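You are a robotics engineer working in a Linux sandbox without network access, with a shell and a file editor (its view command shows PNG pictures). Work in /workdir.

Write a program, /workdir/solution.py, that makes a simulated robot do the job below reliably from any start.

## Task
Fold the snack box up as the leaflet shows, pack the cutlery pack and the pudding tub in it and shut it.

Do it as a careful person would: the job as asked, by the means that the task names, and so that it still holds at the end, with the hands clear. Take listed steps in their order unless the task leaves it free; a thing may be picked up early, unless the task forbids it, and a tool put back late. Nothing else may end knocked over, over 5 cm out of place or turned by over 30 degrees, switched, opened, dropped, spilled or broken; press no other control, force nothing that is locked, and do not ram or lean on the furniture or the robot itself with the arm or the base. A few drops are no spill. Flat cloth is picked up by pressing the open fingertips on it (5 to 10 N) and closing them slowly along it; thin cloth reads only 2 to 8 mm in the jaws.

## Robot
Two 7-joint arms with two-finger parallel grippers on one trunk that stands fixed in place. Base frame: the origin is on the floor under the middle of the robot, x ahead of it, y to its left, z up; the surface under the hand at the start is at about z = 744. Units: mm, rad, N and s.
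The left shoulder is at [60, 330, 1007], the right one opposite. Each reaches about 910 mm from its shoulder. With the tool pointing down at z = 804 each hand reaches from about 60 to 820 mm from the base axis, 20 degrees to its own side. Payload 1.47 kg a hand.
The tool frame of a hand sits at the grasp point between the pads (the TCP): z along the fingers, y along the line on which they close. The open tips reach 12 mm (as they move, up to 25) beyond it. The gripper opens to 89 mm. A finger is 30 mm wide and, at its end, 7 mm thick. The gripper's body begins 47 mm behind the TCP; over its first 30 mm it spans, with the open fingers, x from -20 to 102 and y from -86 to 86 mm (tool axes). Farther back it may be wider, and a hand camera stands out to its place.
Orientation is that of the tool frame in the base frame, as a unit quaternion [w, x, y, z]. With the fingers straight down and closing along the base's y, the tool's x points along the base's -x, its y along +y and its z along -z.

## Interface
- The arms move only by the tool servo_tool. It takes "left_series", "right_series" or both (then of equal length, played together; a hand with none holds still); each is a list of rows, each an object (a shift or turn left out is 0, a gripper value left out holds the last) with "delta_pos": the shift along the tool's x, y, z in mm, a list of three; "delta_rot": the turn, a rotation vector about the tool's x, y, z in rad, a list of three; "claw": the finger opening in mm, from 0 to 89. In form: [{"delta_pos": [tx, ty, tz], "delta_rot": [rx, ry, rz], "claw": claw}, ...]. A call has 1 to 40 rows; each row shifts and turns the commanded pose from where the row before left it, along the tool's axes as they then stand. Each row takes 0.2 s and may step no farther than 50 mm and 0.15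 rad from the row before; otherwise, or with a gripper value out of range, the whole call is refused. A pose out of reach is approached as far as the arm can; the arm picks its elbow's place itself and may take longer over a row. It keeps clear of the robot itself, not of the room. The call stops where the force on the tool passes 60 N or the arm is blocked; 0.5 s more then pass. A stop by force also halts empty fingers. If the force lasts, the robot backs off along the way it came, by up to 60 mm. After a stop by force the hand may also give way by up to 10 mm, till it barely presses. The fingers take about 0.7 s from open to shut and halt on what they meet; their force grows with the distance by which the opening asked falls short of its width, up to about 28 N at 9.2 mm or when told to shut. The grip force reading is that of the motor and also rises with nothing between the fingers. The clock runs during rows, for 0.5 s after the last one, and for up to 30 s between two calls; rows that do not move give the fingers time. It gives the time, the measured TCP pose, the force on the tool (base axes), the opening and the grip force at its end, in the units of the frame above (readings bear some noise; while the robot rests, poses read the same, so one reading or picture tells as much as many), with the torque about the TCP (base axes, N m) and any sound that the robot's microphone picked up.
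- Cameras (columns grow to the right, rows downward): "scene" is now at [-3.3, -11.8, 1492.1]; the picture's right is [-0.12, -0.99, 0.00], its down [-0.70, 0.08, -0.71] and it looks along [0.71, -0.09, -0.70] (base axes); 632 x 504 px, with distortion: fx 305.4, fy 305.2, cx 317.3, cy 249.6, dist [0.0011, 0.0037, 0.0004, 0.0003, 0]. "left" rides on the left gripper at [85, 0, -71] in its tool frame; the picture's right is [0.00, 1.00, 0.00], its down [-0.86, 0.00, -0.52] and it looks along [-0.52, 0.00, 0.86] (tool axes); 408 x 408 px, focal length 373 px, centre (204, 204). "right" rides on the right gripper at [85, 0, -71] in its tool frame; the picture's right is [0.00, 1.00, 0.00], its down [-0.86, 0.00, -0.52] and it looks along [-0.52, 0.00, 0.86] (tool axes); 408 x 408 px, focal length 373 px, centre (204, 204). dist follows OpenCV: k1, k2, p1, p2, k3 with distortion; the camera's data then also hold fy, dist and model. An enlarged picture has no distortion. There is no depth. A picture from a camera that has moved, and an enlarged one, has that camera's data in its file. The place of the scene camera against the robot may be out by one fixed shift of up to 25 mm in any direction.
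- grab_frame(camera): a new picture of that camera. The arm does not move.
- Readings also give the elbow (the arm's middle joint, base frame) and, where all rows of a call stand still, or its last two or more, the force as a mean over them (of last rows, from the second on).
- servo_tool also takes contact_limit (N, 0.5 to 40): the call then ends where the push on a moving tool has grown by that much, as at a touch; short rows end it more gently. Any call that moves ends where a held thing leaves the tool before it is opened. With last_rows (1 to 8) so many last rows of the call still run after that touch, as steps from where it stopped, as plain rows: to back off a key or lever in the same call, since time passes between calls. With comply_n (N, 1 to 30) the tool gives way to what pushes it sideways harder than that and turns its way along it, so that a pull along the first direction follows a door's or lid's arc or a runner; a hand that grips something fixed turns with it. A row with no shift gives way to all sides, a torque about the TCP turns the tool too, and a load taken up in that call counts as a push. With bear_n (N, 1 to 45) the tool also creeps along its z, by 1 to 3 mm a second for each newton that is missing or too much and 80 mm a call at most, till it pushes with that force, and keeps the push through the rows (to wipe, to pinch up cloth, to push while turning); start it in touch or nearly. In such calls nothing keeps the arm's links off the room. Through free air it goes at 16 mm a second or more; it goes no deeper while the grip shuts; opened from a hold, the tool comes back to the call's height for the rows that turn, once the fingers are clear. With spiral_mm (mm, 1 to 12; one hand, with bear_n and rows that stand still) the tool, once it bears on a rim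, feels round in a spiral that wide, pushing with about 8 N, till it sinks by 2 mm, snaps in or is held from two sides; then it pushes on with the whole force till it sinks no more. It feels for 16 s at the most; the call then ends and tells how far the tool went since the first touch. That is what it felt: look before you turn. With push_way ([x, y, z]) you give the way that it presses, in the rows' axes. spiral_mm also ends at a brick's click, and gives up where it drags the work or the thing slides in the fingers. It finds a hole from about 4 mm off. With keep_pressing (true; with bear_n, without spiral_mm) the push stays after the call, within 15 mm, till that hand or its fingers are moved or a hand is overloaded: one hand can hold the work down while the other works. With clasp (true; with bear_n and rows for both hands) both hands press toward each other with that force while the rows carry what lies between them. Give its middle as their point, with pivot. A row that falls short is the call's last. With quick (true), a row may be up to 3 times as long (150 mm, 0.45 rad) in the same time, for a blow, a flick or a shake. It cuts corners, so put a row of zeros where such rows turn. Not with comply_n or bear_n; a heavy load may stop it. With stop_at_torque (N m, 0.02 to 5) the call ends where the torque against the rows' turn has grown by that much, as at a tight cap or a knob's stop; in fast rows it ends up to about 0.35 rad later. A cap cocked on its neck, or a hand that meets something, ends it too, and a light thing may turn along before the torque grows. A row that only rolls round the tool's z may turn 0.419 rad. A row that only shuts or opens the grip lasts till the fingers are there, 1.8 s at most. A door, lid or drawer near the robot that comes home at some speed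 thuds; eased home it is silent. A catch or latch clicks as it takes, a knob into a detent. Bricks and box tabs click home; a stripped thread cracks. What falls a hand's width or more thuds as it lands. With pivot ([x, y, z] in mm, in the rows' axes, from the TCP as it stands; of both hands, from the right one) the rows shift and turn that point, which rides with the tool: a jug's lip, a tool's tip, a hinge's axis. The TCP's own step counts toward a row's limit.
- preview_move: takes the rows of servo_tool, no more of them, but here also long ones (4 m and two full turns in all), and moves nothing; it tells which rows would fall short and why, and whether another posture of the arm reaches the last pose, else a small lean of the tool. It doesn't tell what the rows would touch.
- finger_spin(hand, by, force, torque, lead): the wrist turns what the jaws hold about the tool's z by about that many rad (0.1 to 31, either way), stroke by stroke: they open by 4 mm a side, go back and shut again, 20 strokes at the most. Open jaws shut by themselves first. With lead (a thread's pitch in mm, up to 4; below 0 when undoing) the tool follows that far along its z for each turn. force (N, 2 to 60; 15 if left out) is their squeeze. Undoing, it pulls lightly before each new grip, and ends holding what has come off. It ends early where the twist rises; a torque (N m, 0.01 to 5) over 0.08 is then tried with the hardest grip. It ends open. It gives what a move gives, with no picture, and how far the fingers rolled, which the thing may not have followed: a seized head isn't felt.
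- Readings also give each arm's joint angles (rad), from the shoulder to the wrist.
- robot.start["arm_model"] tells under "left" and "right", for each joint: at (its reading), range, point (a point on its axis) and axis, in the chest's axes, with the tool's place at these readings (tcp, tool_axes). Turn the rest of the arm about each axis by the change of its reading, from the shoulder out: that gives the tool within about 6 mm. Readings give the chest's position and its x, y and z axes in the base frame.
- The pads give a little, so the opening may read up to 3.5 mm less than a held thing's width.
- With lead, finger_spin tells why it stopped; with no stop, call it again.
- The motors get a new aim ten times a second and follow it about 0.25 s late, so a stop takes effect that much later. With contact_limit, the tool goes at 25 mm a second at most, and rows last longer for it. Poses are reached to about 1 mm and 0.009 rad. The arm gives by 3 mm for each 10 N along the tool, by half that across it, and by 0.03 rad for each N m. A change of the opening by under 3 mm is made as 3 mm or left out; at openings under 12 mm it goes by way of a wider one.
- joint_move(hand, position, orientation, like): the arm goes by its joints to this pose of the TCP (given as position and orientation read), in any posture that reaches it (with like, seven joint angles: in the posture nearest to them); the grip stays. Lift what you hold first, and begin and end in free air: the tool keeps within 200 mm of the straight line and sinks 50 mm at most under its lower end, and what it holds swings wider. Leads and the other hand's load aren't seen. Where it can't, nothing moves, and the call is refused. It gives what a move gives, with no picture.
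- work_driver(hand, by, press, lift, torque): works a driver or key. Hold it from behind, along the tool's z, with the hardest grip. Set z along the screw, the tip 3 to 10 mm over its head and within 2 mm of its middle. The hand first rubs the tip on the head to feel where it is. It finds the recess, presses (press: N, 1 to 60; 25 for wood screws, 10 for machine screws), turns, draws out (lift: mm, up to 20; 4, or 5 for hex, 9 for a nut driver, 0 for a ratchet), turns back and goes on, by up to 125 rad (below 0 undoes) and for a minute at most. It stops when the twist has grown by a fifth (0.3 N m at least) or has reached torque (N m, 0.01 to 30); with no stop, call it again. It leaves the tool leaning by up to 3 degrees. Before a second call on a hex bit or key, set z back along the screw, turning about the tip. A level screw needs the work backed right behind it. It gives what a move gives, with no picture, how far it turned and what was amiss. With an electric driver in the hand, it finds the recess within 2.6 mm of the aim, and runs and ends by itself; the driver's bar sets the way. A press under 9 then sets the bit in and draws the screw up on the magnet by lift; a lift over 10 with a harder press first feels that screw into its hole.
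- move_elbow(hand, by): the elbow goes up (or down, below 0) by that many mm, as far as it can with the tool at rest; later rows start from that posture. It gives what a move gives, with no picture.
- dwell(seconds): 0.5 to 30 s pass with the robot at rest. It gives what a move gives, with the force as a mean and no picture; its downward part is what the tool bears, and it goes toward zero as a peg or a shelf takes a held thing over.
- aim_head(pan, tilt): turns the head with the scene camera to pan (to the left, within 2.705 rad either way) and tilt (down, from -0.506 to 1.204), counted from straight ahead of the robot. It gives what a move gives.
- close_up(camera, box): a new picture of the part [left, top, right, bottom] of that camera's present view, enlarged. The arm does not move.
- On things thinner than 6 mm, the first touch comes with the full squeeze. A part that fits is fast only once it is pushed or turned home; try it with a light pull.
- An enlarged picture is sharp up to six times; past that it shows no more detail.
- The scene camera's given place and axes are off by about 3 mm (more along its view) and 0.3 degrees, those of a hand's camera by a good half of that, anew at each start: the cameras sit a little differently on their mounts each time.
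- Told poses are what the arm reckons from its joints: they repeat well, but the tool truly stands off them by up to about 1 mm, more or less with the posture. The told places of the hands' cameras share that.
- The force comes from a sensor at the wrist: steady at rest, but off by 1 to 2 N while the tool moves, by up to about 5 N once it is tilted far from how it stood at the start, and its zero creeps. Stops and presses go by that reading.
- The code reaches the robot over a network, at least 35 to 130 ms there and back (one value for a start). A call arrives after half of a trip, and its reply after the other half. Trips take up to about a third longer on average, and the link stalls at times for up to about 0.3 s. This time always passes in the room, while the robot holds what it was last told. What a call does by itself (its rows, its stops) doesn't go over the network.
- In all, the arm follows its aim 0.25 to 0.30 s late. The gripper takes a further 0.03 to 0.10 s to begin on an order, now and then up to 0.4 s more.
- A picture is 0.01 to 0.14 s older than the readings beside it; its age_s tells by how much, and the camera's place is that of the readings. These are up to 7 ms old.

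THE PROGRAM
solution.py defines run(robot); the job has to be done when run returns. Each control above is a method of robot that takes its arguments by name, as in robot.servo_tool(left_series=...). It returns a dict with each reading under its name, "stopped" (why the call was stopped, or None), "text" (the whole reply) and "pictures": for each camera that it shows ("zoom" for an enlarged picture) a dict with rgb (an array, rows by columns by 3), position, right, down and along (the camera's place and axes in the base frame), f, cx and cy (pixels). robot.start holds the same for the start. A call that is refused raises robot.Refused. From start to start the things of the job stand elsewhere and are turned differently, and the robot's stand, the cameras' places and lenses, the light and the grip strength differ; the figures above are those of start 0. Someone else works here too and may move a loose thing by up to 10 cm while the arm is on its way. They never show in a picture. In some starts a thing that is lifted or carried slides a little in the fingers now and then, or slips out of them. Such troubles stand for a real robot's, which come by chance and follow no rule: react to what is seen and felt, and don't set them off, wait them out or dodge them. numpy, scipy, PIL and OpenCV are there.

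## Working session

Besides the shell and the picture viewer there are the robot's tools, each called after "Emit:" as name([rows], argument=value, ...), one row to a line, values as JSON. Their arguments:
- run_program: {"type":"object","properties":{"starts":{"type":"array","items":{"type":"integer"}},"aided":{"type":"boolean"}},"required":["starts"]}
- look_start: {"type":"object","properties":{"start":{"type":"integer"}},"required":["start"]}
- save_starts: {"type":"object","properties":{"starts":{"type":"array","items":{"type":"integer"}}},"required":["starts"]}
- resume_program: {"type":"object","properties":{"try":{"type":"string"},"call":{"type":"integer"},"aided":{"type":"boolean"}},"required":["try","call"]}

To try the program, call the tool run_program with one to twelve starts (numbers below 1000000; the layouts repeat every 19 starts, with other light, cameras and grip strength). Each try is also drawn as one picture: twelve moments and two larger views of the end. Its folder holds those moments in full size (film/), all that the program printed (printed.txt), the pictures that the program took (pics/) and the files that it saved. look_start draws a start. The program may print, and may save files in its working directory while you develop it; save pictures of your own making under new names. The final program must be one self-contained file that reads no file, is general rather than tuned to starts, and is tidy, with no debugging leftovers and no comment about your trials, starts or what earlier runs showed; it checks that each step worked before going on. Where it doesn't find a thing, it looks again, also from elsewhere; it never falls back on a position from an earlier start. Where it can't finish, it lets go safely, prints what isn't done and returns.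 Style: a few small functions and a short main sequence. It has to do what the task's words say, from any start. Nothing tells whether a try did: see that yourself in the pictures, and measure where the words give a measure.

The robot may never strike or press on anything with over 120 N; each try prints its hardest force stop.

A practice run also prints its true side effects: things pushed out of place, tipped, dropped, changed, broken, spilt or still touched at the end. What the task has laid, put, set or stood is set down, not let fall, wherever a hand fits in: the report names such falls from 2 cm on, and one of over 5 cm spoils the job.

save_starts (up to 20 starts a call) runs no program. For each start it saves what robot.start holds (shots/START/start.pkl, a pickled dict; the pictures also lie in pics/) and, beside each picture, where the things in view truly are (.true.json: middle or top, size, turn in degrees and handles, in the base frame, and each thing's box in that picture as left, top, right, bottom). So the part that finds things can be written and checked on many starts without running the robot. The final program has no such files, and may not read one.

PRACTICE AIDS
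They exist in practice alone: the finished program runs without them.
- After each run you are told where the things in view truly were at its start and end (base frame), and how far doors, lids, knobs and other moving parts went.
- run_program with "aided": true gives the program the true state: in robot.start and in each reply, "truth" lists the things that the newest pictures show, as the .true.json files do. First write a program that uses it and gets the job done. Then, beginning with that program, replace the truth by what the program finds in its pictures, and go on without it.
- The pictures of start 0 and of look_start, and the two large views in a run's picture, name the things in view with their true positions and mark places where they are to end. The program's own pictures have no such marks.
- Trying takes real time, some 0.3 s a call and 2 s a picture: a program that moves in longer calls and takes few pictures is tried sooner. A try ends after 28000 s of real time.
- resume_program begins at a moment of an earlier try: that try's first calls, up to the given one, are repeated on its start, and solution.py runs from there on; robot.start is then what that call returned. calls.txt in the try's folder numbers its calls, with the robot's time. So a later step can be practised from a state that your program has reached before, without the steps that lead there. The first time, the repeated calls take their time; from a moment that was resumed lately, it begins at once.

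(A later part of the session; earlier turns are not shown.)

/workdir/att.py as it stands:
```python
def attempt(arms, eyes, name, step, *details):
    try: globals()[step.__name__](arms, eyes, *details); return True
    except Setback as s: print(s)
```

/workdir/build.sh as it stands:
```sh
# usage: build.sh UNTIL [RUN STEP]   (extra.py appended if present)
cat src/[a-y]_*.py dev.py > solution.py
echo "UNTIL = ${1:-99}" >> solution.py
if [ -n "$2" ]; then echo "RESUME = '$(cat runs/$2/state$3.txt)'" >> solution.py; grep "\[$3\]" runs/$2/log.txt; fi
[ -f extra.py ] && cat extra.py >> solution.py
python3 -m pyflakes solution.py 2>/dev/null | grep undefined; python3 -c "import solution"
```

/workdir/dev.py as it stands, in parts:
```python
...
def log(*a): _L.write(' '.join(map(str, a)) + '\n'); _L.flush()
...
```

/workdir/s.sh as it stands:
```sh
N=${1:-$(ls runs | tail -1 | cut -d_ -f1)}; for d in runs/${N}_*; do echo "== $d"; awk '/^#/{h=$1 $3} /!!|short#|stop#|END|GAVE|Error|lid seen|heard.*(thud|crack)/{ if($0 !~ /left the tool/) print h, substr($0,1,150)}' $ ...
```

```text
truly, parts that move: snack box right front ear turns from 90 (shut) to 0 (open) degrees: -0 at the start, -0 to -0 on the way, 0 at the end; snack box front wall turns from 90 (shut) to 0 (open) degrees: 0 at the start, 0 to 69.3 on the way, 27.2 at the end; snack box right outer wall turns from 90 (shut) to 0 (open) degrees: -0 at the start, -0 to -0 on the way, 0 at the end; snack box right wall top turns from 90 (shut) to 0 (open) degrees: -0 at the start, -0 to -0 on the way, 0 at the end; snack box right inner wall turns from 90 (shut) to 0 (open) degrees: 0 at the start, 0 to 0 on the way, 0 at the end; snack box left front ear turns from 90 (shut) to 0 (open) degrees: -0 at the start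, -0 to -0 on the way, 0 at the end; snack box left inner wall turns from 90 (shut) to 0 (open) degrees: 0 at the start, 0 to 0 on the way, 0 at the end; snack box right back ear turns from 90 (shut) to 0 (open) degrees: 0 at the start, 0 to 0 on the way, 0 at the end
Trying to slide the blank within easy reach: the front wall is not in the jaws.
Trying to slide the blank within easy reach: the front wall is not in the jaws.
Trying to slide the blank within easy reach: the front wall is not in the jaws.

start 23: the program ran to its end; ended at 706 s after 323 calls; force stops 0; side effects: none; picture: runs/098_start23/film.png
truly, at the start (base frame, mm): snack box middle [521.0, -176.0, 735.0], turned -95.0 degrees; cutlery pack middle [557.0, 112.0, 750.0], turned -25.0 degrees; snack box inside top [525.0, -177.0, 736.0], turned -95.0 degrees; pudding tub middle [692.0, 136.0, 760.0], turned -113.0 degrees; snack box left inner wall middle [539.0, 21.0, 735.0], turned to 0.0 degrees (shut 90.0, open 0.0); white kitchen board middle [605.0, 135.0, 738.0], turned -113.0 degrees; snack box left wall top middle [536.0, -12.0, 735.0], turned to 0.0 degrees (shut 90.0, open 0.0); snack box left front ear middle [445.0, -44.0, 735.0], turned to -0.0 degrees (shut 90.0, open 0.0); snack box left outer wall middle [533.0, -45.0, 735.0], turned to -0.0 degrees (shut 90.0, open 0.0); snack box front wall middle [432.0, -168.0, 735.0], turned to 0.0 degrees (shut 90.0, open 0.0); snack box right front ear middle [421.0, -292.0, 735.0], turned to -0.0 degrees (shut 90.0, open 0.0); snack box left back ear middle [620.0, -61.0, 735.0], turned to 0.0 degrees (shut 90.0, open 0.0); snack box right outer wall middle [508.0, -308.0, 735.0], turned to -0.0 degrees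 (shut 90.0, open 0.0); snack box right wall top middle [505.0, -341.0, 735.0], turned to 0.0 degrees (shut 90.0, open 0.0); snack box right inner wall middle [502.0, -373.0, 735.0], turned to 0.0 degrees (shut 90.0, open 0.0); snack box back wall middle [610.0, -185.0, 735.0], turned to -0.0 degrees (shut 90.0, open 0.0)
truly, at the end (base frame, mm): snack box middle [460.0, -200.0, 735.0], turned -112.0 degrees; cutlery pack middle [462.0, -197.0, 744.0], turned -109.0 degrees; snack box inside top [464.0, -201.0, 736.0], turned -112.0 degrees; pudding tub middle [692.0, 136.0, 760.0], turned -113.0 degrees; snack box right lid wing middle [471.0, -329.0, 856.0], turned to 1.3 degrees (shut 90.0, open 0.0); snack box left lid wing middle [559.0, -115.0, 856.0], turned to 0.5 degrees (shut 90.0, open 0.0); white kitchen board middle [605.0, 135.0, 738.0], turned -113.0 degrees; snack box right wall top middle [423.0, -291.0, 797.0], turned to 88.9 degrees (shut 90.0, open 0.0); snack box left wall top middle [498.0, -108.0, 797.0], turned to 88.4 degrees (shut 90.0, open 0.0); snack box right outer wall middle [422.0, -293.0, 766.0], turned to 89.6 degrees (shut 90.0, open 0.0); snack box right inner wall middle [424.0, -288.0, 767.0], turned to 90.5 degrees (shut 90.0, open 0.0); snack box tuck flap middle [516.0, -223.0, 940.0], turned to 0.2 degrees (shut 90.0, open 0.0); snack box left outer wall middle [499.0, -106.0, 766.0], turned to 89.6 degrees (shut 90.0, open 0.0); snack box left inner wall middle [497.0, -111.0, 767.0], turned to 91.0 degrees (shut 90.0, open 0.0); snack box lid middle [515.0, -222.0, 854.0], turned to 0.1 degrees (shut 90.0, open 0.0); snack box back wall middle [515.0, -222.0, 766.0], turned to 89.5 degrees (shut 90.0, open 0.0)
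truly, parts that move: snack box left inner wall turns from 90 (shut) to 0 (open) degrees: 0 at the start, -0.3 to 107.1 on the way, 91 at the end; snack box left wall top turns from 90 (shut) to 0 (open) degrees: 0 at the start, -0.5 to 103.3 on the way, 88.4 at the end; snack box left front ear turns from 90 (shut) to 0 (open) degrees: -0 at the start, -5.6 to 162.5 on the way, 89.5 at the end; snack box left outer wall turns from 90 (shut) to 0 (open) degrees: -0 at the start, -0.1 to 90.5 on the way, 89.6 at the end; snack box front wall turns from 90 (shut) to 0 (open) degrees: 0 at the start, 0 to 140.6 on the way, 89.3 at the end; snack box right front ear turns from 90 (shut) to 0 (open) degrees: -0 at the start, -5.6 to 158.5 on the way, 89.5 at the end; snack box left back ear turns from 90 (shut) to 0 (open) degrees: 0 at the start, -17.6 to 155.5 on the way, 89.5 at the end; snack box right outer wall turns from 90 (shut) to 0 (open) degrees: -0 at the start, -0 to 90.4 on the way, 89.6 at the end
Trying to make room for the tub: there is no gap in front of the cutlery pack.
Trying to make room for the tub: there is no gap in front of the cutlery pack.
Trying to make room for the tub: there is no gap in front of the cutlery pack.

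start 28: the program ran to its end; ended at 205 s after 106 calls; force stops 0; side effects: none; picture: runs/098_start28/film.png
truly, at the start (base frame, mm): snack box middle [439.0, -170.0, 742.0], turned -31.0 degrees; cutlery pack middle [537.0, 278.0, 758.0], turned 154.0 degrees; snack box inside top [441.0, -166.0, 743.0], turned -31.0 degrees; pudding tub middle [401.0, 256.0, 767.0], turned 66.0 degrees; snack box left lid wing middle [431.0, 44.0, 742.0], turned to 0.0 degrees (shut 90.0, open 0.0); white kitchen board middle [489.0, 255.0, 745.0], turned 66.0 degrees; snack box tuck flap middle [574.0, 56.0, 742.0], turned to -0.0 degrees (shut 90.0, open 0.0); snack box lid middle [530.0, -17.0, 742.0], turned to 0.0 degrees (shut 90.0, open 0.0); snack box left back ear middle [377.0, -31.0, 742.0], turned to 0.0 degrees (shut 90.0, open 0.0); snack box left outer wall middle [326.0, -102.0, 742.0], turned to -0.0 degrees (shut 90.0, open 0.0); snack box left wall top middle [297.0, -85.0, 742.0], turned to -0.0 degrees (shut 90.0, open 0.0); snack box left front ear middle [287.0, -182.0, 742.0], turned to -0.0 degrees (shut 90.0, open 0.0); snack box back wall middle [485.0, -93.0, 742.0], turned to -0.0 degrees (shut 90.0, open 0.0); snack box left inner wall middle [269.0, -69.0, 742.0], turned to -0.0 degrees (shut 90.0, open 0.0); snack box front wall middle [393.0, -247.0, 742.0], turned to 0.0 degrees (shut 90.0, open 0.0); snack box right lid wing middle [630.0, -75.0, 742.0], turned to 0.0 degrees (shut 90.0, open 0.0)
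truly, at the end (base frame, mm): snack box middle [326.0, -168.0, 742.0], turned -82.0 degrees; cutlery pack middle [537.0, 278.0, 758.0], turned 154.0 degrees; snack box inside top [330.0, -167.0, 743.0], turned -82.0 degrees; pudding tub middle [401.0, 256.0, 767.0], turned 66.0 degrees; snack box right inner wall middle [355.0, -364.0, 742.0], turned to -0.0 degrees (shut 90.0, open 0.0); snack box left inner wall middle [297.0, 28.0, 742.0], turned to -0.0 degrees (shut 90.0, open 0.0); snack box right wall top middle [350.0, -332.0, 742.0], turned to 0.0 degrees (shut 90.0, open 0.0); snack box left back ear middle [395.0, -32.0, 742.0], turned to 0.0 degrees (shut 90.0, open 0.0); white kitchen board middle [489.0, 255.0, 745.0], turned 66.0 degrees; snack box left wall top middle [302.0, -5.0, 742.0], turned to -0.0 degrees (shut 90.0, open 0.0); snack box left lid wing middle [487.0, -27.0, 742.0], turned to 0.0 degrees (shut 90.0, open 0.0); snack box right outer wall middle [345.0, -299.0, 742.0], turned to 0.0 degrees (shut 90.0, open 0.0); snack box left outer wall middle [307.0, -37.0, 742.0], turned to 0.0 degrees (shut 90.0, open 0.0); snack box right back ear middle [431.0, -278.0, 742.0], turned to 0.0 degrees (shut 90.0, open 0.0); snack box right front ear middle [257.0, -304.0, 742.0], turned to -0.0 degrees (shut 90.0, open 0.0); snack box right lid wing middle [520.0, -257.0, 742.0], turned to 0.0 degrees (shut 90.0, open 0.0)
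truly, parts that move: snack box left lid wing turns from 90 (shut) to 0 (open) degrees: 0 at the start, 0 to 0 on the way, 0 at the end; snack box tuck flap turns from 90 (shut) to 0 (open) degrees: -0 at the start, -0 to -0 on the way, 0 at the end; snack box lid turns from 90 (shut) to 0 (open) degrees: 0 at the start, 0 to 0 on the way, 0 at the end; snack box left back ear turns from 90 (shut) to 0 (open) degrees: 0 at the start, 0 to 0 on the way, 0 at the end; snack box left outer wall turns from 90 (shut) to 0 (open) degrees: -0 at the start, -0 to -0 on the way, 0 at the end; snack box left wall top turns from 90 (shut) to 0 (open) degrees: -0 at the start, -0 to -0 on the way, -0 at the end; snack box left front ear turns from 90 (shut) to 0 (open) degrees: -0 at the start, -0 to -0 on the way, -0 at the end; snack box back wall turns from 90 (shut) to 0 (open) degrees: -0 at the start, -0 to -0 on the way, -0 at the end
Trying to raise the front wall: the left hand fell short.
Trying to raise the front wall: the left hand fell short.
Trying to raise the front wall: the left hand fell short.

start 29: the program ran to its end; ended at 734 s after 303 calls; force stops 1, the hardest at 64 N; side effects: none; picture: runs/098_start29/film.png
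truly, at the start (base frame, mm): snack box middle [490.0, -201.0, 739.0], turned -92.0 degrees; cutlery pack middle [656.0, 57.0, 755.0], turned 11.0 degrees; snack box inside top [494.0, -201.0, 740.0], turned -92.0 degrees; pudding tub middle [751.0, 156.0, 764.0], turned -77.0 degrees; snack box right outer wall middle [484.0, -333.0, 739.0], turned to -0.0 degrees (shut 90.0, open 0.0); snack box right front ear middle [397.0, -321.0, 739.0], turned to -0.0 degrees (shut 90.0, open 0.0); snack box right wall top middle [483.0, -366.0, 739.0], turned to -0.0 degrees (shut 90.0, open 0.0); snack box front wall middle [401.0, -197.0, 739.0], turned to 0.0 degrees (shut 90.0, open 0.0); snack box right back ear middle [572.0, -329.0, 739.0], turned to 0.0 degrees (shut 90.0, open 0.0); snack box right inner wall middle [481.0, -399.0, 739.0], turned to 0.0 degrees (shut 90.0, open 0.0); snack box back wall middle [579.0, -205.0, 739.0], turned to -0.0 degrees (shut 90.0, open 0.0); snack box left front ear middle [407.0, -73.0, 739.0], turned to -0.0 degrees (shut 90.0, open 0.0); snack box left outer wall middle [496.0, -69.0, 739.0], turned to -0.0 degrees (shut 90.0, open 0.0); snack box right lid wing middle [664.0, -324.0, 739.0], turned to 0.0 degrees (shut 90.0, open 0.0); snack box lid middle [668.0, -209.0, 739.0], turned to 0.0 degrees (shut 90.0, open 0.0); snack box left back ear middle [583.0, -80.0, 739.0], turned to 0.0 degrees (shut 90.0, open 0.0)
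truly, at the end (base frame, mm): snack box middle [468.0, -187.0, 739.0], turned -93.0 degrees; cutlery pack middle [656.0, 57.0, 755.0], turned 11.0 degrees; snack box inside top [472.0, -188.0, 740.0], turned -93.0 degrees; pudding tub middle [751.0, 156.0, 764.0], turned -77.0 degrees; snack box left inner wall middle [478.0, -15.0, 805.0], turned to 1.2 degrees (shut 90.0, open 0.0); snack box left lid wing middle [530.0, -75.0, 860.0], turned to 0.3 degrees (shut 90.0, open 0.0); snack box right lid wing middle [516.0, -306.0, 860.0], turned to 1.3 degrees (shut 90.0, open 0.0); snack box left wall top middle [477.0, -39.0, 782.0], turned to 1.1 degrees (shut 90.0, open 0.0); snack box right wall top middle [462.0, -286.0, 801.0], turned to 94.9 degrees (shut 90.0, open 0.0); snack box left outer wall middle [475.0, -64.0, 760.0], turned to 41.9 degrees (shut 90.0, open 0.0); snack box right outer wall middle [462.0, -288.0, 770.0], turned to 89.6 degrees (shut 90.0, open 0.0); snack box left front ear middle [440.0, -88.0, 770.0], turned to 91.1 degrees (shut 90.0, open 0.0); snack box right inner wall middle [462.0, -284.0, 770.0], turned to 85.4 degrees (shut 90.0, open 0.0); snack box left back ear middle [506.0, -93.0, 768.0], turned to 93.8 degrees (shut 90.0, open 0.0); snack box tuck flap middle [521.0, -191.0, 944.0], turned to 0.3 degrees (shut 90.0, open 0.0); white kitchen board middle [681.0, 104.0, 742.0], turned -77.0 degrees
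truly, parts that move: snack box right outer wall turns from 90 (shut) to 0 (open) degrees: -0 at the start, -0 to 90.5 on the way, 89.6 at the end; snack box right front ear turns from 90 (shut) to 0 (open) degrees: -0 at the start, -24 to 164 on the way, 89.6 at the end; snack box right wall top turns from 90 (shut) to 0 (open) degrees: -0 at the start, -0 to 103.7 on the way, 94.9 at the end; snack box front wall turns from 90 (shut) to 0 (open) degrees: 0 at the start, 0 to 147.8 on the way, 87.1 at the end; snack box right back ear turns from 90 (shut) to 0 (open) degrees: 0 at the start, -18.7 to 150.6 on the way, 89.5 at the end; snack box right inner wall turns from 90 (shut) to 0 (open) degrees: 0 at the start, 0 to 106.5 on the way, 85.4 at the end; snack box back wall turns from 90 (shut) to 0 (open) degrees: -0 at the start, -0 to 93.7 on the way, 90.8 at the end; snack box left front ear turns from 90 (shut) to 0 (open) degrees: -0 at the start, -24 to 153.5 on the way, 91.1 at the end
Trying to lock the right wall: stopped in row 2 (right hand): the force on the tool passed its limit at 64 N (the readings are from after the stop); the commanded pose is now the measured one.
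Trying to lock the right wall: the tabs did not click.
Trying to lock the right wall: the tabs did not click.

start 31: the program ran to its end; ended at 751 s after 324 calls; force stops 0; side effects: none; picture: runs/098_start31/film.png
truly, at the start (base frame, mm): snack box middle [617.0, -158.0, 746.0], turned -179.0 degrees; cutlery pack middle [749.0, 197.0, 762.0], turned -130.0 degrees; snack box inside top [617.0, -162.0, 747.0], turned -179.0 degrees; pudding tub middle [736.0, 60.0, 771.0], turned 142.0 degrees; snack box right back ear middle [493.0, -248.0, 746.0], turned to 0.0 degrees (shut 90.0, open 0.0); snack box right outer wall middle [485.0, -160.0, 746.0], turned to -0.0 degrees (shut 90.0, open 0.0); snack box right wall top middle [451.0, -160.0, 746.0], turned to -0.0 degrees (shut 90.0, open 0.0); snack box right inner wall middle [419.0, -161.0, 746.0], turned to -0.0 degrees (shut 90.0, open 0.0); snack box right front ear middle [491.0, -72.0, 746.0], turned to -0.0 degrees (shut 90.0, open 0.0); snack box right lid wing middle [503.0, -339.0, 746.0], turned to 0.0 degrees (shut 90.0, open 0.0); snack box back wall middle [618.0, -248.0, 746.0], turned to -0.0 degrees (shut 90.0, open 0.0); snack box lid middle [619.0, -336.0, 746.0], turned to 0.0 degrees (shut 90.0, open 0.0); snack box front wall middle [616.0, -69.0, 746.0], turned to 0.0 degrees (shut 90.0, open 0.0); snack box tuck flap middle [620.0, -421.0, 746.0], turned to -0.0 degrees (shut 90.0, open 0.0); snack box left back ear middle [742.0, -245.0, 746.0], turned to 0.0 degrees (shut 90.0, open 0.0); snack box left outer wall middle [749.0, -157.0, 746.0], turned to -0.0 degrees (shut 90.0, open 0.0)
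truly, at the end (base frame, mm): snack box middle [508.0, -185.0, 746.0], turned -110.0 degrees; cutlery pack middle [510.0, -182.0, 756.0], turned 74.0 degrees; snack box inside top [512.0, -187.0, 747.0], turned -110.0 degrees; pudding tub middle [736.0, 60.0, 771.0], turned 142.0 degrees; snack box right lid wing middle [524.0, -315.0, 867.0], turned to 1.3 degrees (shut 90.0, open 0.0); snack box left lid wing middle [605.0, -98.0, 867.0], turned to 0.6 degrees (shut 90.0, open 0.0); snack box right wall top middle [474.0, -278.0, 808.0], turned to 88.9 degrees (shut 90.0, open 0.0); snack box left wall top middle [543.0, -93.0, 808.0], turned to 88.6 degrees (shut 90.0, open 0.0); snack box right outer wall middle [473.0, -280.0, 778.0], turned to 89.6 degrees (shut 90.0, open 0.0); snack box right inner wall middle [475.0, -275.0, 778.0], turned to 90.5 degrees (shut 90.0, open 0.0); snack box left outer wall middle [543.0, -90.0, 778.0], turned to 89.6 degrees (shut 90.0, open 0.0); snack box left inner wall middle [542.0, -95.0, 778.0], turned to 90.9 degrees (shut 90.0, open 0.0); white kitchen board middle [759.0, 144.0, 749.0], turned 142.0 degrees; snack box tuck flap middle [566.0, -207.0, 951.0], turned to 0.0 degrees (shut 90.0, open 0.0); snack box lid middle [565.0, -206.0, 866.0], turned to -0.7 degrees (shut 90.0, open 0.0); snack box back wall middle [563.0, -206.0, 777.0], turned to 89.5 degrees (shut 90.0, open 0.0)
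truly, parts that move: snack box right back ear turns from 90 (shut) to 0 (open) degrees: 0 at the start, -12.2 to 155 on the way, 89.5 at the end; snack box right outer wall turns from 90 (shut) to 0 (open) degrees: -0 at the start, -0 to 90.6 on the way, 89.6 at the end; snack box right wall top turns from 90 (shut) to 0 (open) degrees: -0 at the start, -0 to 103.4 on the way, 88.9 at the end; snack box right inner wall turns from 90 (shut) to 0 (open) degrees: -0 at the start, -0 to 105.9 on the way, 90.5 at the end; snack box right front ear turns from 90 (shut) to 0 (open) degrees: -0 at the start, -11.9 to 160 on the way, 89.5 at the end; snack box right lid wing turns from 90 (shut) to 0 (open) degrees: 0 at the start, 0 to 8.8 on the way, 1.3 at the end; snack box back wall turns from 90 (shut) to 0 (open) degrees: -0 at the start, -0 to 91.7 on the way, 89.5 at the end; snack box lid turns from 90 (shut) to 0 (open) degrees: 0 at the start, -0.8 to 5.2 on the way, -0.7 at the end
Trying to make room for the tub: there is no gap in front of the cutlery pack.
Trying to make room for the tub: there is no gap in front of the cutlery pack.
Trying to make room for the tub: there is no gap in front of the cutlery pack.

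start 34: the program ran to its end; ended at 723 s after 334 calls; force stops 0; side effects: none; picture: runs/098_start34/film.png
truly, at the start (base frame, mm): snack box middle [568.0, -64.0, 751.0], turned -82.0 degrees; cutlery pack middle [631.0, 383.0, 766.0], turned -27.0 degrees; snack box inside top [572.0, -63.0, 752.0], turned -82.0 degrees; pudding tub middle [767.0, 402.0, 776.0], turned -115.0 degrees; snack box front wall middle [479.0, -76.0, 751.0], turned to 0.0 degrees (shut 90.0, open 0.0); snack box left front ear middle [464.0, 48.0, 751.0], turned to -0.0 degrees (shut 90.0, open 0.0); snack box right front ear middle [497.0, -199.0, 751.0], turned to -0.0 degrees (shut 90.0, open 0.0); snack box left outer wall middle [550.0, 67.0, 751.0], turned to -0.0 degrees (shut 90.0, open 0.0); snack box right outer wall middle [586.0, -194.0, 751.0], turned to 0.0 degrees (shut 90.0, open 0.0); snack box left wall top middle [545.0, 100.0, 751.0], turned to 0.0 degrees (shut 90.0, open 0.0); snack box back wall middle [656.0, -51.0, 751.0], turned to -0.0 degrees (shut 90.0, open 0.0); snack box right wall top middle [590.0, -227.0, 751.0], turned to 0.0 degrees (shut 90.0, open 0.0); snack box left inner wall middle [541.0, 133.0, 751.0], turned to 0.0 degrees (shut 90.0, open 0.0); snack box left back ear middle [638.0, 72.0, 751.0], turned to 0.0 degrees (shut 90.0, open 0.0); snack box right inner wall middle [595.0, -260.0, 751.0], turned to 0.0 degrees (shut 90.0, open 0.0); snack box right back ear middle [672.0, -175.0, 751.0], turned to 0.0 degrees (shut 90.0, open 0.0)
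truly, at the end (base frame, mm): snack box middle [555.0, -126.0, 751.0], turned -107.0 degrees; cutlery pack middle [554.0, -126.0, 760.0], turned -104.0 degrees; snack box inside top [559.0, -127.0, 752.0], turned -107.0 degrees; pudding tub middle [767.0, 402.0, 776.0], turned -115.0 degrees; snack box right lid wing middle [577.0, -254.0, 871.0], turned to 2.2 degrees (shut 90.0, open 0.0); snack box left lid wing middle [647.0, -33.0, 871.0], turned to 0.5 degrees (shut 90.0, open 0.0); snack box right wall top middle [526.0, -220.0, 813.0], turned to 88.5 degrees (shut 90.0, open 0.0); snack box left wall top middle [585.0, -31.0, 813.0], turned to 89.1 degrees (shut 90.0, open 0.0); snack box right outer wall middle [525.0, -222.0, 782.0], turned to 89.6 degrees (shut 90.0, open 0.0); snack box left outer wall middle [586.0, -29.0, 782.0], turned to 89.6 degrees (shut 90.0, open 0.0); snack box right inner wall middle [527.0, -217.0, 782.0], turned to 90.8 degrees (shut 90.0, open 0.0); snack box left inner wall middle [584.0, -34.0, 782.0], turned to 90.2 degrees (shut 90.0, open 0.0); snack box tuck flap middle [613.0, -144.0, 955.0], turned to -0.0 degrees (shut 90.0, open 0.0); snack box lid middle [612.0, -144.0, 870.0], turned to 0.1 degrees (shut 90.0, open 0.0); white kitchen board middle [679.0, 405.0, 754.0], turned -115.0 degrees; snack box front wall middle [499.0, -108.0, 781.0], turned to 89.2 degrees (shut 90.0, open 0.0)
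truly, parts that move: snack box front wall turns from 90 (shut) to 0 (open) degrees: 0 at the start, 0 to 140.5 on the way, 89.2 at the end; snack box left front ear turns from 90 (shut) to 0 (open) degrees: -0 at the start, -5.5 to 162.4 on the way, 89.5 at the end; snack box right front ear turns from 90 (shut) to 0 (open) degrees: -0 at the start, -5.5 to 155.2 on the way, 89.5 at the end; snack box left outer wall turns from 90 (shut) to 0 (open) degrees: -0 at the start, -0.1 to 90.5 on the way, 89.6 at the end; snack box right outer wall turns from 90 (shut) to 0 (open) degrees: 0 at the start, 0 to 90.5 on the way, 89.6 at the end; snack box left wall top turns from 90 (shut) to 0 (open) degrees: 0 at the start, -0.4 to 103.3 on the way, 89.1 at the end; snack box back wall turns from 90 (shut) to 0 (open) degrees: -0 at the start, -0 to 95.5 on the way, 89.5 at the end; snack box right wall top turns from 90 (shut) to 0 (open) degrees: 0 at the start, 0 to 103.6 on the way, 88.5 at the end
Trying to make room for the tub: there is no gap in front of the cutlery pack.
Trying to make room for the tub: there is no gap in front of the cutlery pack.
Trying to make room for the tub: there is no gap in front of the cutlery pack.

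start 36: the program ran to its end; ended at 793 s after 359 calls; force stops 0; side effects: none; picture: runs/098_start36/film.png
truly, at the start (base frame, mm): snack box middle [595.0, -288.0, 747.0], turned -127.0 degrees; cutlery pack middle [758.0, 41.0, 762.0], turned 59.0 degrees; snack box inside top [598.0, -291.0, 748.0], turned -127.0 degrees; pudding tub middle [747.0, 178.0, 772.0], turned -29.0 degrees; snack box front wall middle [523.0, -235.0, 747.0], turned to 0.0 degrees (shut 90.0, open 0.0); snack box right front ear middle [450.0, -335.0, 747.0], turned to -0.0 degrees (shut 90.0, open 0.0); snack box right outer wall middle [516.0, -394.0, 747.0], turned to -0.0 degrees (shut 90.0, open 0.0); snack box left front ear middle [598.0, -136.0, 747.0], turned to -0.0 degrees (shut 90.0, open 0.0); snack box right wall top middle [496.0, -421.0, 747.0], turned to 0.0 degrees (shut 90.0, open 0.0); snack box right inner wall middle [476.0, -447.0, 747.0], turned to 0.0 degrees (shut 90.0, open 0.0); white kitchen board middle [739.0, 91.0, 750.0], turned -29.0 degrees; snack box left outer wall middle [673.0, -182.0, 747.0], turned to -0.0 degrees (shut 90.0, open 0.0); snack box right back ear middle [591.0, -440.0, 747.0], turned to 0.0 degrees (shut 90.0, open 0.0); snack box back wall middle [666.0, -342.0, 747.0], turned to -0.0 degrees (shut 90.0, open 0.0); snack box left wall top middle [693.0, -156.0, 747.0], turned to 0.0 degrees (shut 90.0, open 0.0); snack box left inner wall middle [713.0, -129.0, 747.0], turned to 0.0 degrees (shut 90.0, open 0.0)
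truly, at the end (base frame, mm): snack box middle [562.0, -354.0, 747.0], turned -102.0 degrees; cutlery pack middle [761.0, 46.0, 762.0], turned 61.0 degrees; snack box inside top [566.0, -355.0, 748.0], turned -102.0 degrees; pudding tub middle [756.0, 174.0, 772.0], turned -25.0 degrees; snack box right lid wing middle [596.0, -480.0, 868.0], turned to 1.3 degrees (shut 90.0, open 0.0); snack box left lid wing middle [620.0, -268.0, 868.0], turned to 79.4 degrees (shut 90.0, open 0.0); snack box left wall top middle [583.0, -258.0, 809.0], turned to 93.4 degrees (shut 90.0, open 0.0); snack box right wall top middle [541.0, -451.0, 809.0], turned to 88.9 degrees (shut 90.0, open 0.0); snack box left outer wall middle [583.0, -255.0, 778.0], turned to 89.6 degrees (shut 90.0, open 0.0); snack box right outer wall middle [540.0, -453.0, 778.0], turned to 89.6 degrees (shut 90.0, open 0.0); snack box right inner wall middle [541.0, -448.0, 778.0], turned to 90.5 degrees (shut 90.0, open 0.0); white kitchen board middle [752.0, 88.0, 750.0], turned -25.0 degrees; snack box tuck flap middle [624.0, -368.0, 951.0], turned to 0.2 degrees (shut 90.0, open 0.0); snack box lid middle [622.0, -367.0, 866.0], turned to -0.8 degrees (shut 90.0, open 0.0); snack box front wall middle [504.0, -342.0, 777.0], turned to 89.2 degrees (shut 90.0, open 0.0); snack box back wall middle [619.0, -367.0, 778.0], turned to 89.1 degrees (shut 90.0, open 0.0)
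truly, parts that move: snack box front wall turns from 90 (shut) to 0 (open) degrees: 0 at the start, 0 to 143.3 on the way, 89.2 at the end; snack box right front ear turns from 90 (shut) to 0 (open) degrees: -0 at the start, -11 to 153.8 on the way, 89.5 at the end; snack box right outer wall turns from 90 (shut) to 0 (open) degrees: -0 at the start, -0 to 90.4 on the way, 89.6 at the end; snack box left front ear turns from 90 (shut) to 0 (open) degrees: -0 at the start, -11 to 158.5 on the way, 89.5 at the end; snack box right wall top turns from 90 (shut) to 0 (open) degrees: 0 at the start, 0 to 103.8 on the way, 88.9 at the end; snack box right inner wall turns from 90 (shut) to 0 (open) degrees: 0 at the start, 0 to 106.3 on the way, 90.5 at the end; snack box left outer wall turns from 90 (shut) to 0 (open) degrees: -0 at the start, -0.9 to 90.5 on the way, 89.6 at the end; snack box right back ear turns from 90 (shut) to 0 (open) degrees: 0 at the start, -17.2 to 150.4 on the way, 89.5 at the end
Trying to pack the cutlery pack: the cutlery pack is caught on the way in.
Trying to pack the cutlery pack: a finger landed on the cutlery pack.
Trying to pack the cutlery pack: a finger landed on the cutlery pack.

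start 37: the program ran to its end; ended at 974 s after 439 calls; force stops 0; side effects: none; picture: runs/098_start37/film.png
truly, at the start (base frame, mm): snack box middle [558.0, -193.0, 742.0], turned -101.0 degrees; cutlery pack middle [705.0, 44.0, 759.0], turned -7.0 degrees; snack box inside top [562.0, -194.0, 743.0], turned -101.0 degrees; pudding tub middle [826.0, 109.0, 768.0], turned -95.0 degrees; snack box right front ear middle [448.0, -298.0, 742.0], turned to -0.0 degrees (shut 90.0, open 0.0); snack box right outer wall middle [533.0, -322.0, 742.0], turned to 0.0 degrees (shut 90.0, open 0.0); snack box right wall top middle [527.0, -355.0, 742.0], turned to -0.0 degrees (shut 90.0, open 0.0); snack box right inner wall middle [520.0, -387.0, 742.0], turned to -0.0 degrees (shut 90.0, open 0.0); snack box front wall middle [470.0, -176.0, 742.0], turned to -0.0 degrees (shut 90.0, open 0.0); snack box left inner wall middle [595.0, 2.0, 742.0], turned to -0.1 degrees (shut 90.0, open 0.0); snack box left front ear middle [495.0, -54.0, 742.0], turned to 0.0 degrees (shut 90.0, open 0.0); snack box right back ear middle [621.0, -332.0, 742.0], turned to 0.0 degrees (shut 90.0, open 0.0); snack box left wall top middle [589.0, -30.0, 742.0], turned to -0.2 degrees (shut 90.0, open 0.0); snack box left outer wall middle [583.0, -63.0, 742.0], turned to 0.1 degrees (shut 90.0, open 0.0); snack box back wall middle [646.0, -210.0, 742.0], turned to 0.0 degrees (shut 90.0, open 0.0); white kitchen board middle [743.0, 81.0, 746.0], turned -95.0 degrees
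truly, at the end (base frame, mm): snack box middle [538.0, -237.0, 742.0], turned -102.0 degrees; pudding tub middle [508.0, -238.0, 761.0], turned -114.0 degrees; snack box right wall top middle [517.0, -334.0, 804.0], turned to 83.0 degrees (shut 90.0, open 0.0); snack box left wall top middle [558.0, -141.0, 804.0], turned to 88.4 degrees (shut 90.0, open 0.0); white kitchen board middle [722.0, 62.0, 745.0], turned -91.0 degrees; snack box left front ear middle [525.0, -134.0, 773.0], turned to 89.8 degrees (shut 90.0, open 0.0); snack box right front ear middle [484.0, -327.0, 773.0], turned to 89.5 degrees (shut 90.0, open 0.0); snack box right outer wall middle [516.0, -336.0, 773.0], turned to 89.6 degrees (shut 90.0, open 0.0); snack box left outer wall middle [559.0, -139.0, 773.0], turned to 89.6 degrees (shut 90.0, open 0.0); snack box right inner wall middle [517.0, -331.0, 774.0], turned to 96.3 degrees (shut 90.0, open 0.0); snack box left inner wall middle [558.0, -144.0, 774.0], turned to 90.9 degrees (shut 90.0, open 0.0); snack box right lid wing middle [518.0, -326.0, 779.0], turned to 95.2 degrees (shut 90.0, open 0.0); snack box left lid wing middle [556.0, -149.0, 779.0], turned to 96.7 degrees (shut 90.0, open 0.0); snack box lid middle [537.0, -237.0, 802.0], turned to 90.8 degrees (shut 90.0, open 0.0); snack box front wall middle [479.0, -225.0, 773.0], turned to 87.0 degrees (shut 90.0, open 0.0); snack box tuck flap middle [482.0, -225.0, 772.0], turned to 88.8 degrees (shut 90.0, open 0.0)
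truly, parts that move: snack box right front ear turns from 90 (shut) to 0 (open) degrees: -0 at the start, -19.1 to 157.8 on the way, 89.5 at the end; snack box right outer wall turns from 90 (shut) to 0 (open) degrees: 0 at the start, 0 to 90.4 on the way, 89.6 at the end; snack box right wall top turns from 90 (shut) to 0 (open) degrees: -0 at the start, -0 to 103.6 on the way, 83 at the end; snack box right inner wall turns from 90 (shut) to 0 (open) degrees: -0 at the start, -0 to 106.5 on the way, 96.3 at the end; snack box front wall turns from 90 (shut) to 0 (open) degrees: -0 at the start, -0 to 146.1 on the way, 87 at the end; snack box left inner wall turns from 90 (shut) to 0 (open) degrees: -0.1 at the start, -0.9 to 106.8 on the way, 90.9 at the end; snack box left front ear turns from 90 (shut) to 0 (open) degrees: 0 at the start, -19.1 to 162.7 on the way, 89.8 at the end; snack box right back ear turns from 90 (shut) to 0 (open) degrees: 0 at the start, -20.1 to 151.9 on the way, 89.5 at the end
Trying to shut the lid: the lid is not shut.
```

```bash
cd /workdir; sh s.sh
```

```text
== runs/098_start19
#175[10] !! the tabs did not click.
#175[10] !! the tabs did not click.
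#175[10] !! the tabs did not click.
#175[10] GAVE UP
== runs/098_start20
#240[12] !! a finger landed on the cutlery pack.
#287[13] !! there is no gap in front of the cutlery pack.
#287[13] !! there is no gap in front of the cutlery pack.
#287[13] !! there is no gap in front of the cutlery pack.
#287[13] GAVE UP
== runs/098_start22
#63[4] !! the front wall is not in the jaws.
#63[4] !! the front wall is not in the jaws.
#63[4] !! the front wall is not in the jaws.
#63[4] GAVE UP
== runs/098_start23
#270[13] !! there is no gap in front of the cutlery pack.
#270[13] !! there is no gap in front of the cutlery pack.
#270[13] !! there is no gap in front of the cutlery pack.
#270[13] GAVE UP
== runs/098_start28
#62[3]   short#68 fold_front_wall+8 [ 78. -43.  38.] [  70. -143.   29.] [ 0.5  0.4  0.7  2.4 -1.3  0.3  2.5] [ 166.  231. 1267.] [-0.  0. -0.] t: 126.7
#62[3] !! the left hand fell short.
#62[3]   short#83 fold_front_wall+8 [ 78. -43.  38.] [  72. -144.   30.] [ 0.4  0.4  0.8  2.4 -1.3  0.3  2.5] [ 176.  235. 1264.] [-0.  0. -0.] t: 157.6
#62[3] !! the left hand fell short.
#62[3]   short#98 fold_front_wall+8 [ 78. -43.  38.] [  71. -145.   30.] [ 0.5  0.4  0.7  2.4 -1.3  0.3  2.5] [ 167.  229. 1266.] [-0.  0. -0.] t: 188.3
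#62[3] !! the left hand fell short.
#62[3] GAVE UP
== runs/098_start29
#179[10]   stop#205 lock_tabs+8 stopped in row 2 (right hand): the force on the tool passed its limit at 64 N (the reading
#179[10] !! stopped in row 2 (right hand): the force on the to
#179[10] !! the tabs did not click.
#179[10] !! the tabs did not click.
#179[10] GAVE UP
== runs/098_start31
#273[13] !! there is no gap in front of the cutlery pack.
#273[13] !! there is no gap in front of the cutlery pack.
#273[13] !! there is no gap in front of the cutlery pack.
#273[13] GAVE UP
== runs/098_start34
#283[13] !! there is no gap in front of the cutlery pack.
#283[13] !! there is no gap in front of the cutlery pack.
#283[13] !! there is no gap in front of the cutlery pack.
#283[13] GAVE UP
== runs/098_start36
#289[12] !! the cutlery pack is caught on the way in.
#289[12] !! a finger landed on the cutlery pack.
#289[12] !! a finger landed on the cutlery pack.
#289[12] GAVE UP
== runs/098_start37
#378[18]   lid seen 83.375 80.3
#378[18] !! the lid is not shut.
#378[18]   lid seen 90 90.8
#378[18] END #439 t=974
```

```bash
cd /workdir; cat > seg.sh <<'E'
# seg.sh RUN_START from to
awk "/\[$2\]/{p=1} /\[$3\]/{p=0} p" runs/$1/log.txt | cut -c1-${W:-130} | sed -E 's/ [LR][fb]e=(0\/-[0-9]|90\/9[0-9])//g'
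E
sh seg.sh 098_start23 13 14; sh seg.sh 098_start19 9 11; sh seg.sh 098_start22 3 5 | head -7; sh seg.sh 098_start29 10 11; ls runs/098_start23/film runs/098_start31/film runs/098_start20/film runs/098_start34/film runs/098_start36/film| tr '\n' ' '
```

```text
#270 t=603 [13] make room for the tub
!! there is no gap in front of the cutlery pack.
  box 488 -204 -104.3 err -0.8 -0.2 -0.2 z0.1 back=90
!! there is no gap in front of the cutlery pack.
  box 474 -203 -108.5 err 0.2 -0.4 -0.3 z0.1 back=90
!! there is no gap in front of the cutlery pack.
GAVE UP
#152 t=378 [9] turn the right ears in
  box 531 -219 -99.0 err -0.7 0.9 0.4 z0.2 back=58 Ro=44/44 Rbe=89/91 Rw=0/-16 Lo=45/43
#175 t=462 [10] lock the right wall
  back 78.6 79.9
  back 79.3 80.1
  back 82.9 81.0
!! the tabs did not click.
  box 530 -220 -98.5 err 0.1 0.2 1.0 z0.2 back=82 Ro=48/51 Rt=55/40 Ri=55/63 Rw=0/-15 Lo=44/43
  back 82.5 80.8
  back 82.3 80.8
  back 82.3 80.9
!! the tabs did not click.
  box 529 -220 -97.8 err -0.2 -0.4 0.8 z0.2 back=82 Ro=49/52 Rt=55/37 Ri=55/70 Rw=0/-14 Lo=44/43
  back 82.3 80.7
  back 82.3 80.8
  back 83.4 81.2
!! the tabs did not click.
GAVE UP
#48 t=89 [3] raise the front wall
  box 487 -176 -116.6 err -3.0 0.9 -0.0 z-0.5 front=90/37
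#63 t=131 [4] slide the blank within easy reach
  box 487 -176 -116.6 err -3.2 1.0 -0.1 z-0.5 front=84/37
!! the front wall is not in the jaws.
  box 487 -176 -116.6 err -3.0 1.2 -0.1 z-0.5 front=84/27
!! the front wall is not in the jaws.
#179 t=459 [10] lock the right wall
  back 90.2 88.8
  stop#197 roll_down+3 stopped in row 2 (right hand): the held thing left the tool; the commanded pose is now the
  stop#205 lock_tabs+8 stopped in row 2 (right hand): the force on the tool passed its limit at 64 N (the reading
!! stopped in row 2 (right hand): the force on the to
  box 462 -189 -94.5 err 1.5 -0.1 0.0 z0.3 back=90 Ro=89/90 Rt=55/86 Ri=55/93 Lo=43/42
  back 92.1 91.0
  heard#226 stand_up_again+6 CC [21, 0]
!! the tabs did not click.
  box 466 -188 -94.2 err 1.5 0.1 -0.2 z0.3 back=92 Ro=89/90 Rt=55/94 Ri=55/86 Lo=43/42
  back 92.6 90.9
!! the tabs did not click.
GAVE UP
runs/098_start20/film: 00_0s.png 01_22s.png 02_43s.png 03_88s.png 04_127s.png 05_166s.png 06_247s.png 07_313s.png 08_435s.png 09_601s.png 10_668s.png 11_747s.png  runs/098_start23/film: 00_0s.png 01_19s.png 02_45s.png 03_76s.png 04_118s.png 05_145s.png 06_211s.png 07_270s.png 08_386s.png 09_482s.png 10_638s.png 11_706s.png  runs/098_start31/film: 00_0s.png 01_23s.png 02_46s.png 03_88s.png 04_134s.png 05_178s.png 06_223s.png 07_323s.png 08_462s.png 09_608s.png 10_675s.png 11_751s.png  runs/098_start34/film: 00_0s.png 01_22s.png 02_39s.png 03_80s.png 04_123s.png 05_170s.png 06_214s.png 07_317s.png 08_441s.png 09_581s.png 10_646s.png 11_723s.png  runs/098_start36/film: 00_0s.png 01_22s.png 02_43s.png 03_83s.png 04_124s.png 05_183s.png 06_221s.png 07_324s.png 08_460s.png 09_612s.png 10_680s.png 11_793s.png 
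```

```bash
cd /workdir; sed -n 271,284p runs/098_start23/calls.txt | tr '\n' ';'; grep '\[13\]' runs/098_start{31,34,20}/log.txt; python3 - <<'E'
from PIL import Image
fs=['098_start31/film/09_608s','098_start34/film/10_646s','098_start23/film/10_638s','098_start36/film/10_680s','098_start22/film/04*','098_start28/film/09*']
import glob
im=Image.new('RGB',(1200,600))
for i,f in enumerate(fs):
    a=Image.open(glob.glob('runs/'+f+'.png')[0]); w,h=a.size
    im.paste(a.crop((w*.15,h*.05,w*.85,h*.75)).resize((400,300)),(i%3*400,i//3*300))
im.save('m.png')
E
cat att.py - > extra.py <<'E'
VERBOSE=('make_room',); PICS=('make_room+3','make_room+4','make_room+5')
E
sh build.sh 13 098_start23 13
```

```text
271 608.0 s servo_tool;272 609.4 s servo_tool;273 610.4 s servo_tool;274 611.2 s servo_tool;275 612.0 s servo_tool;276 612.9 s servo_tool;277 613.6 s servo_tool;278 618.4 s servo_tool;279 622.4 s servo_tool;280 623.4 s servo_tool;281 626.3 s servo_tool;282 627.3 s servo_tool;283 629.5 s servo_tool;284 633.3 s servo_tool;runs/098_start31/log.txt:#273 t=645 [13] make room for the tub
runs/098_start34/log.txt:#283 t=622 [13] make room for the tub
runs/098_start20/log.txt:#287 t=646 [13] make room for the tub
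#270 t=603 [13] make room for the tub
```

View /workdir/m.png

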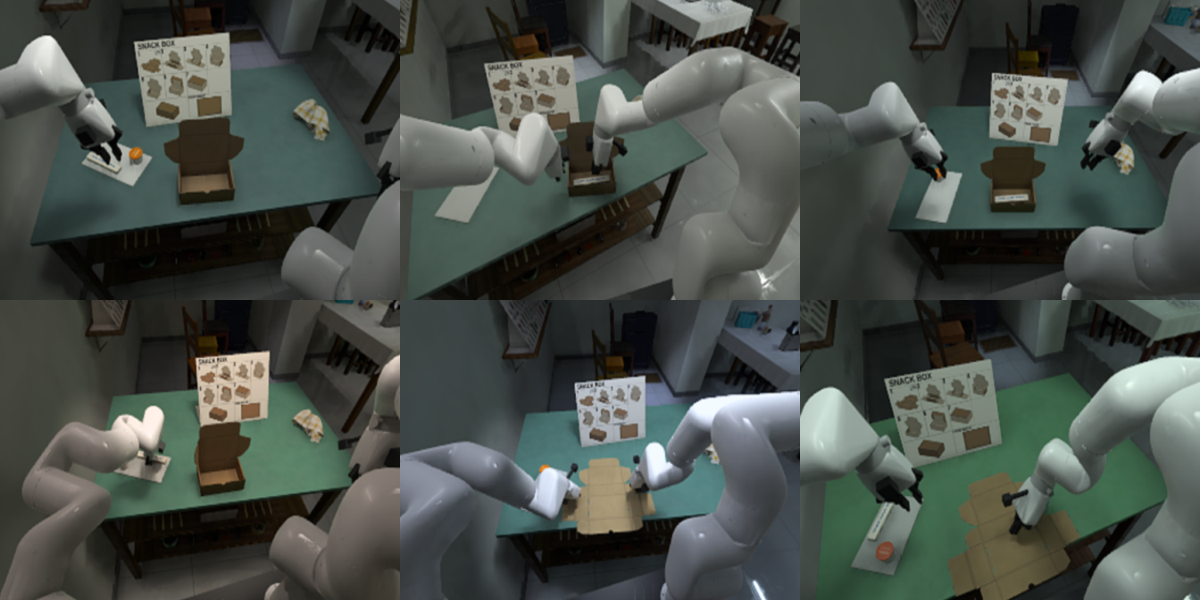

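```bash
cd /workdir; for d in runs/09[68]_*; do echo -n "${d##*start}: "; sh seg.sh ${d#runs/} 6 10 | grep -o -e ' back=[0-9/]*' -e ' Rw=[-0-9/]*' -e ' Lw=[-0-9/]*' | tr -d '\n'; grep heard $d/log.txt | cut -d' ' -f5- | tr '\n' ' '; echo; done; sh seg.sh 098_start19 5 8; sh seg.sh 098_start22 2 3; sh seg.sh 098_start28 2 3; sh seg.sh 076_start9 2 3; sh seg.sh 098_start36 12 13; sh seg.sh 098_start20 12 13; grep -o -e '\[1[0-9]\]' -e 'Rt=[0-9/]*' runs/098_start37/log.txt | tr '\n' ' '
```

```text
12:  back=87 back=85 back=66 back=65
13:  back=90 back=88 back=68 back=69CC [5, 0] CC [1, 4] 
14:  back=90 back=88 back=71 back=65
15:  back=88 back=86 back=81/79 back=80
16:  back=85 back=83 back=66 back=67CC [2, 1] CC [-1, 6] 
17:  back=9211 back=9011 back=71 back=68CC [4, 0] CC [0, 3] 
18:  back=87 back=84 back=66 back=65CC [4, 0] CC [0, 3] 
19:  back=71 Rw=0/-16 back=69 Rw=0/-16 back=59 Rw=0/-16 back=58 Rw=0/-16
20:  back=88 back=85 back=67 back=66CC [4, 0] CC [0, 3] 
22: 
23:  back=88 back=86 back=69 back=69CC [5, -1] CC [0, 3] 
28: 
29:  back=900 back=880 back=670 back=70CC [21, 0] 
31:  back=86 back=84 back=64 back=68CC [4, 0] CC [2, 3] 
34:  back=88 back=86 back=68 back=65CC [3, 0] CC [1, 3] 
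36:  back=88 back=86 back=73 Lw=0/38 back=66 Lw=0/38CC [4, 0] CC [1, 5] 
37:  back=89 back=88 back=74 back=68CC [4, 0] CC [1, 8] CC [0, 6] 
#85 t=181 [5] break the back crease
  box 546 -201 -95.0 err -8.4 1.9 -0.1 z-29.8 front=84/71
#103 t=221 [6] raise the back wall
  stop#116 fold_back_wall+9 stopped in row 4 (left hand): the held thing left the tool; the commanded pose is now the 
  box 517 -209 -98.6 err -0.5 0.3 0.2 z0.2 back=71 Rw=0/-16
#121 t=277 [7] slide the blank in front of the robot
  route to [ 532. -220. -100.] 6 [-70. -70.] 0
  box 532 -220 -99.5 err -0.2 0.4 0.2 z0.2 back=69 Rw=0/-16
#17 t=36 [2] slide the blank to the table's edge
  box 548 -223 -103.9 err -0.1 0.8 0.1 z0.5
  route to [ 460. -175. -100.] 27 [70. 70.] 0
  box 460 -176 -100.0 err -0.1 0.6 0.3 z-0.5
#17 t=38 [2] slide the blank to the table's edge
  box 438 -170 -30.8 err -1.0 0.3 0.1 z0.2
  route to [ 340. -160.  -90.] 52 [70. 70.] 0
  box 314 -166 -81.0 err -1.6 0.6 -0.1 z0.2
  route to [ 340. -160.  -90.] 11 [70. 70.] 0
  box 318 -166 -82.5 err -1.3 0.2 -0.2 z0.2
#17 t=37 [2] slide the blank to the table's edge
  box 439 -170 -30.4 err 0.1 -0.1 0.4 z0.1
  route to [ 352. -190.  -85.] 48 [70. 70.] 0
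  box 352 -191 -83.5 err -0.3 0.1 0.2 z0.1
#289 t=662 [12] pack the cutlery pack
  in box None [-324.  175.   16.] -25
  box 554 -264 -94.8 err 0.2 -2.4 0.1 z-0.1 back=89/89 Lw=0/64
!! the cutlery pack is caught on the way in.
  box 562 -356 -102.5 err 0.1 -1.1 -0.0 z-0.1 back=89/89 Lw=0/79
  in box None [-436.  107.   16.] -16
!! a finger landed on the cutlery pack.
  box 562 -356 -102.5 err 0.3 -1.2 -0.2 z-0.1 back=89 Lw=0/79
  in box None [-435.  107.   16.] -16
!! a finger landed on the cutlery pack.
GAVE UP
#240 t=571 [12] pack the cutlery pack
  in box None [-444.  106.   16.] -22
!! a finger landed on the cutlery pack.
  in box None [-433.  135.   16.] -22
  box 495 -172 -99.0 err -2.6 2.2 -0.2 z0.2 back=90/89
  box 495 -172 -99.0 err -2.4 2.2 -0.1 z0.2 back=90
  in box [ -1. -14.] [-0. -9. 10.] 0
[10] [11] [12] [13] [14] [15] [16] [17] Rt=90/82 [18] Rt=90/82 Rt=90/83 
```

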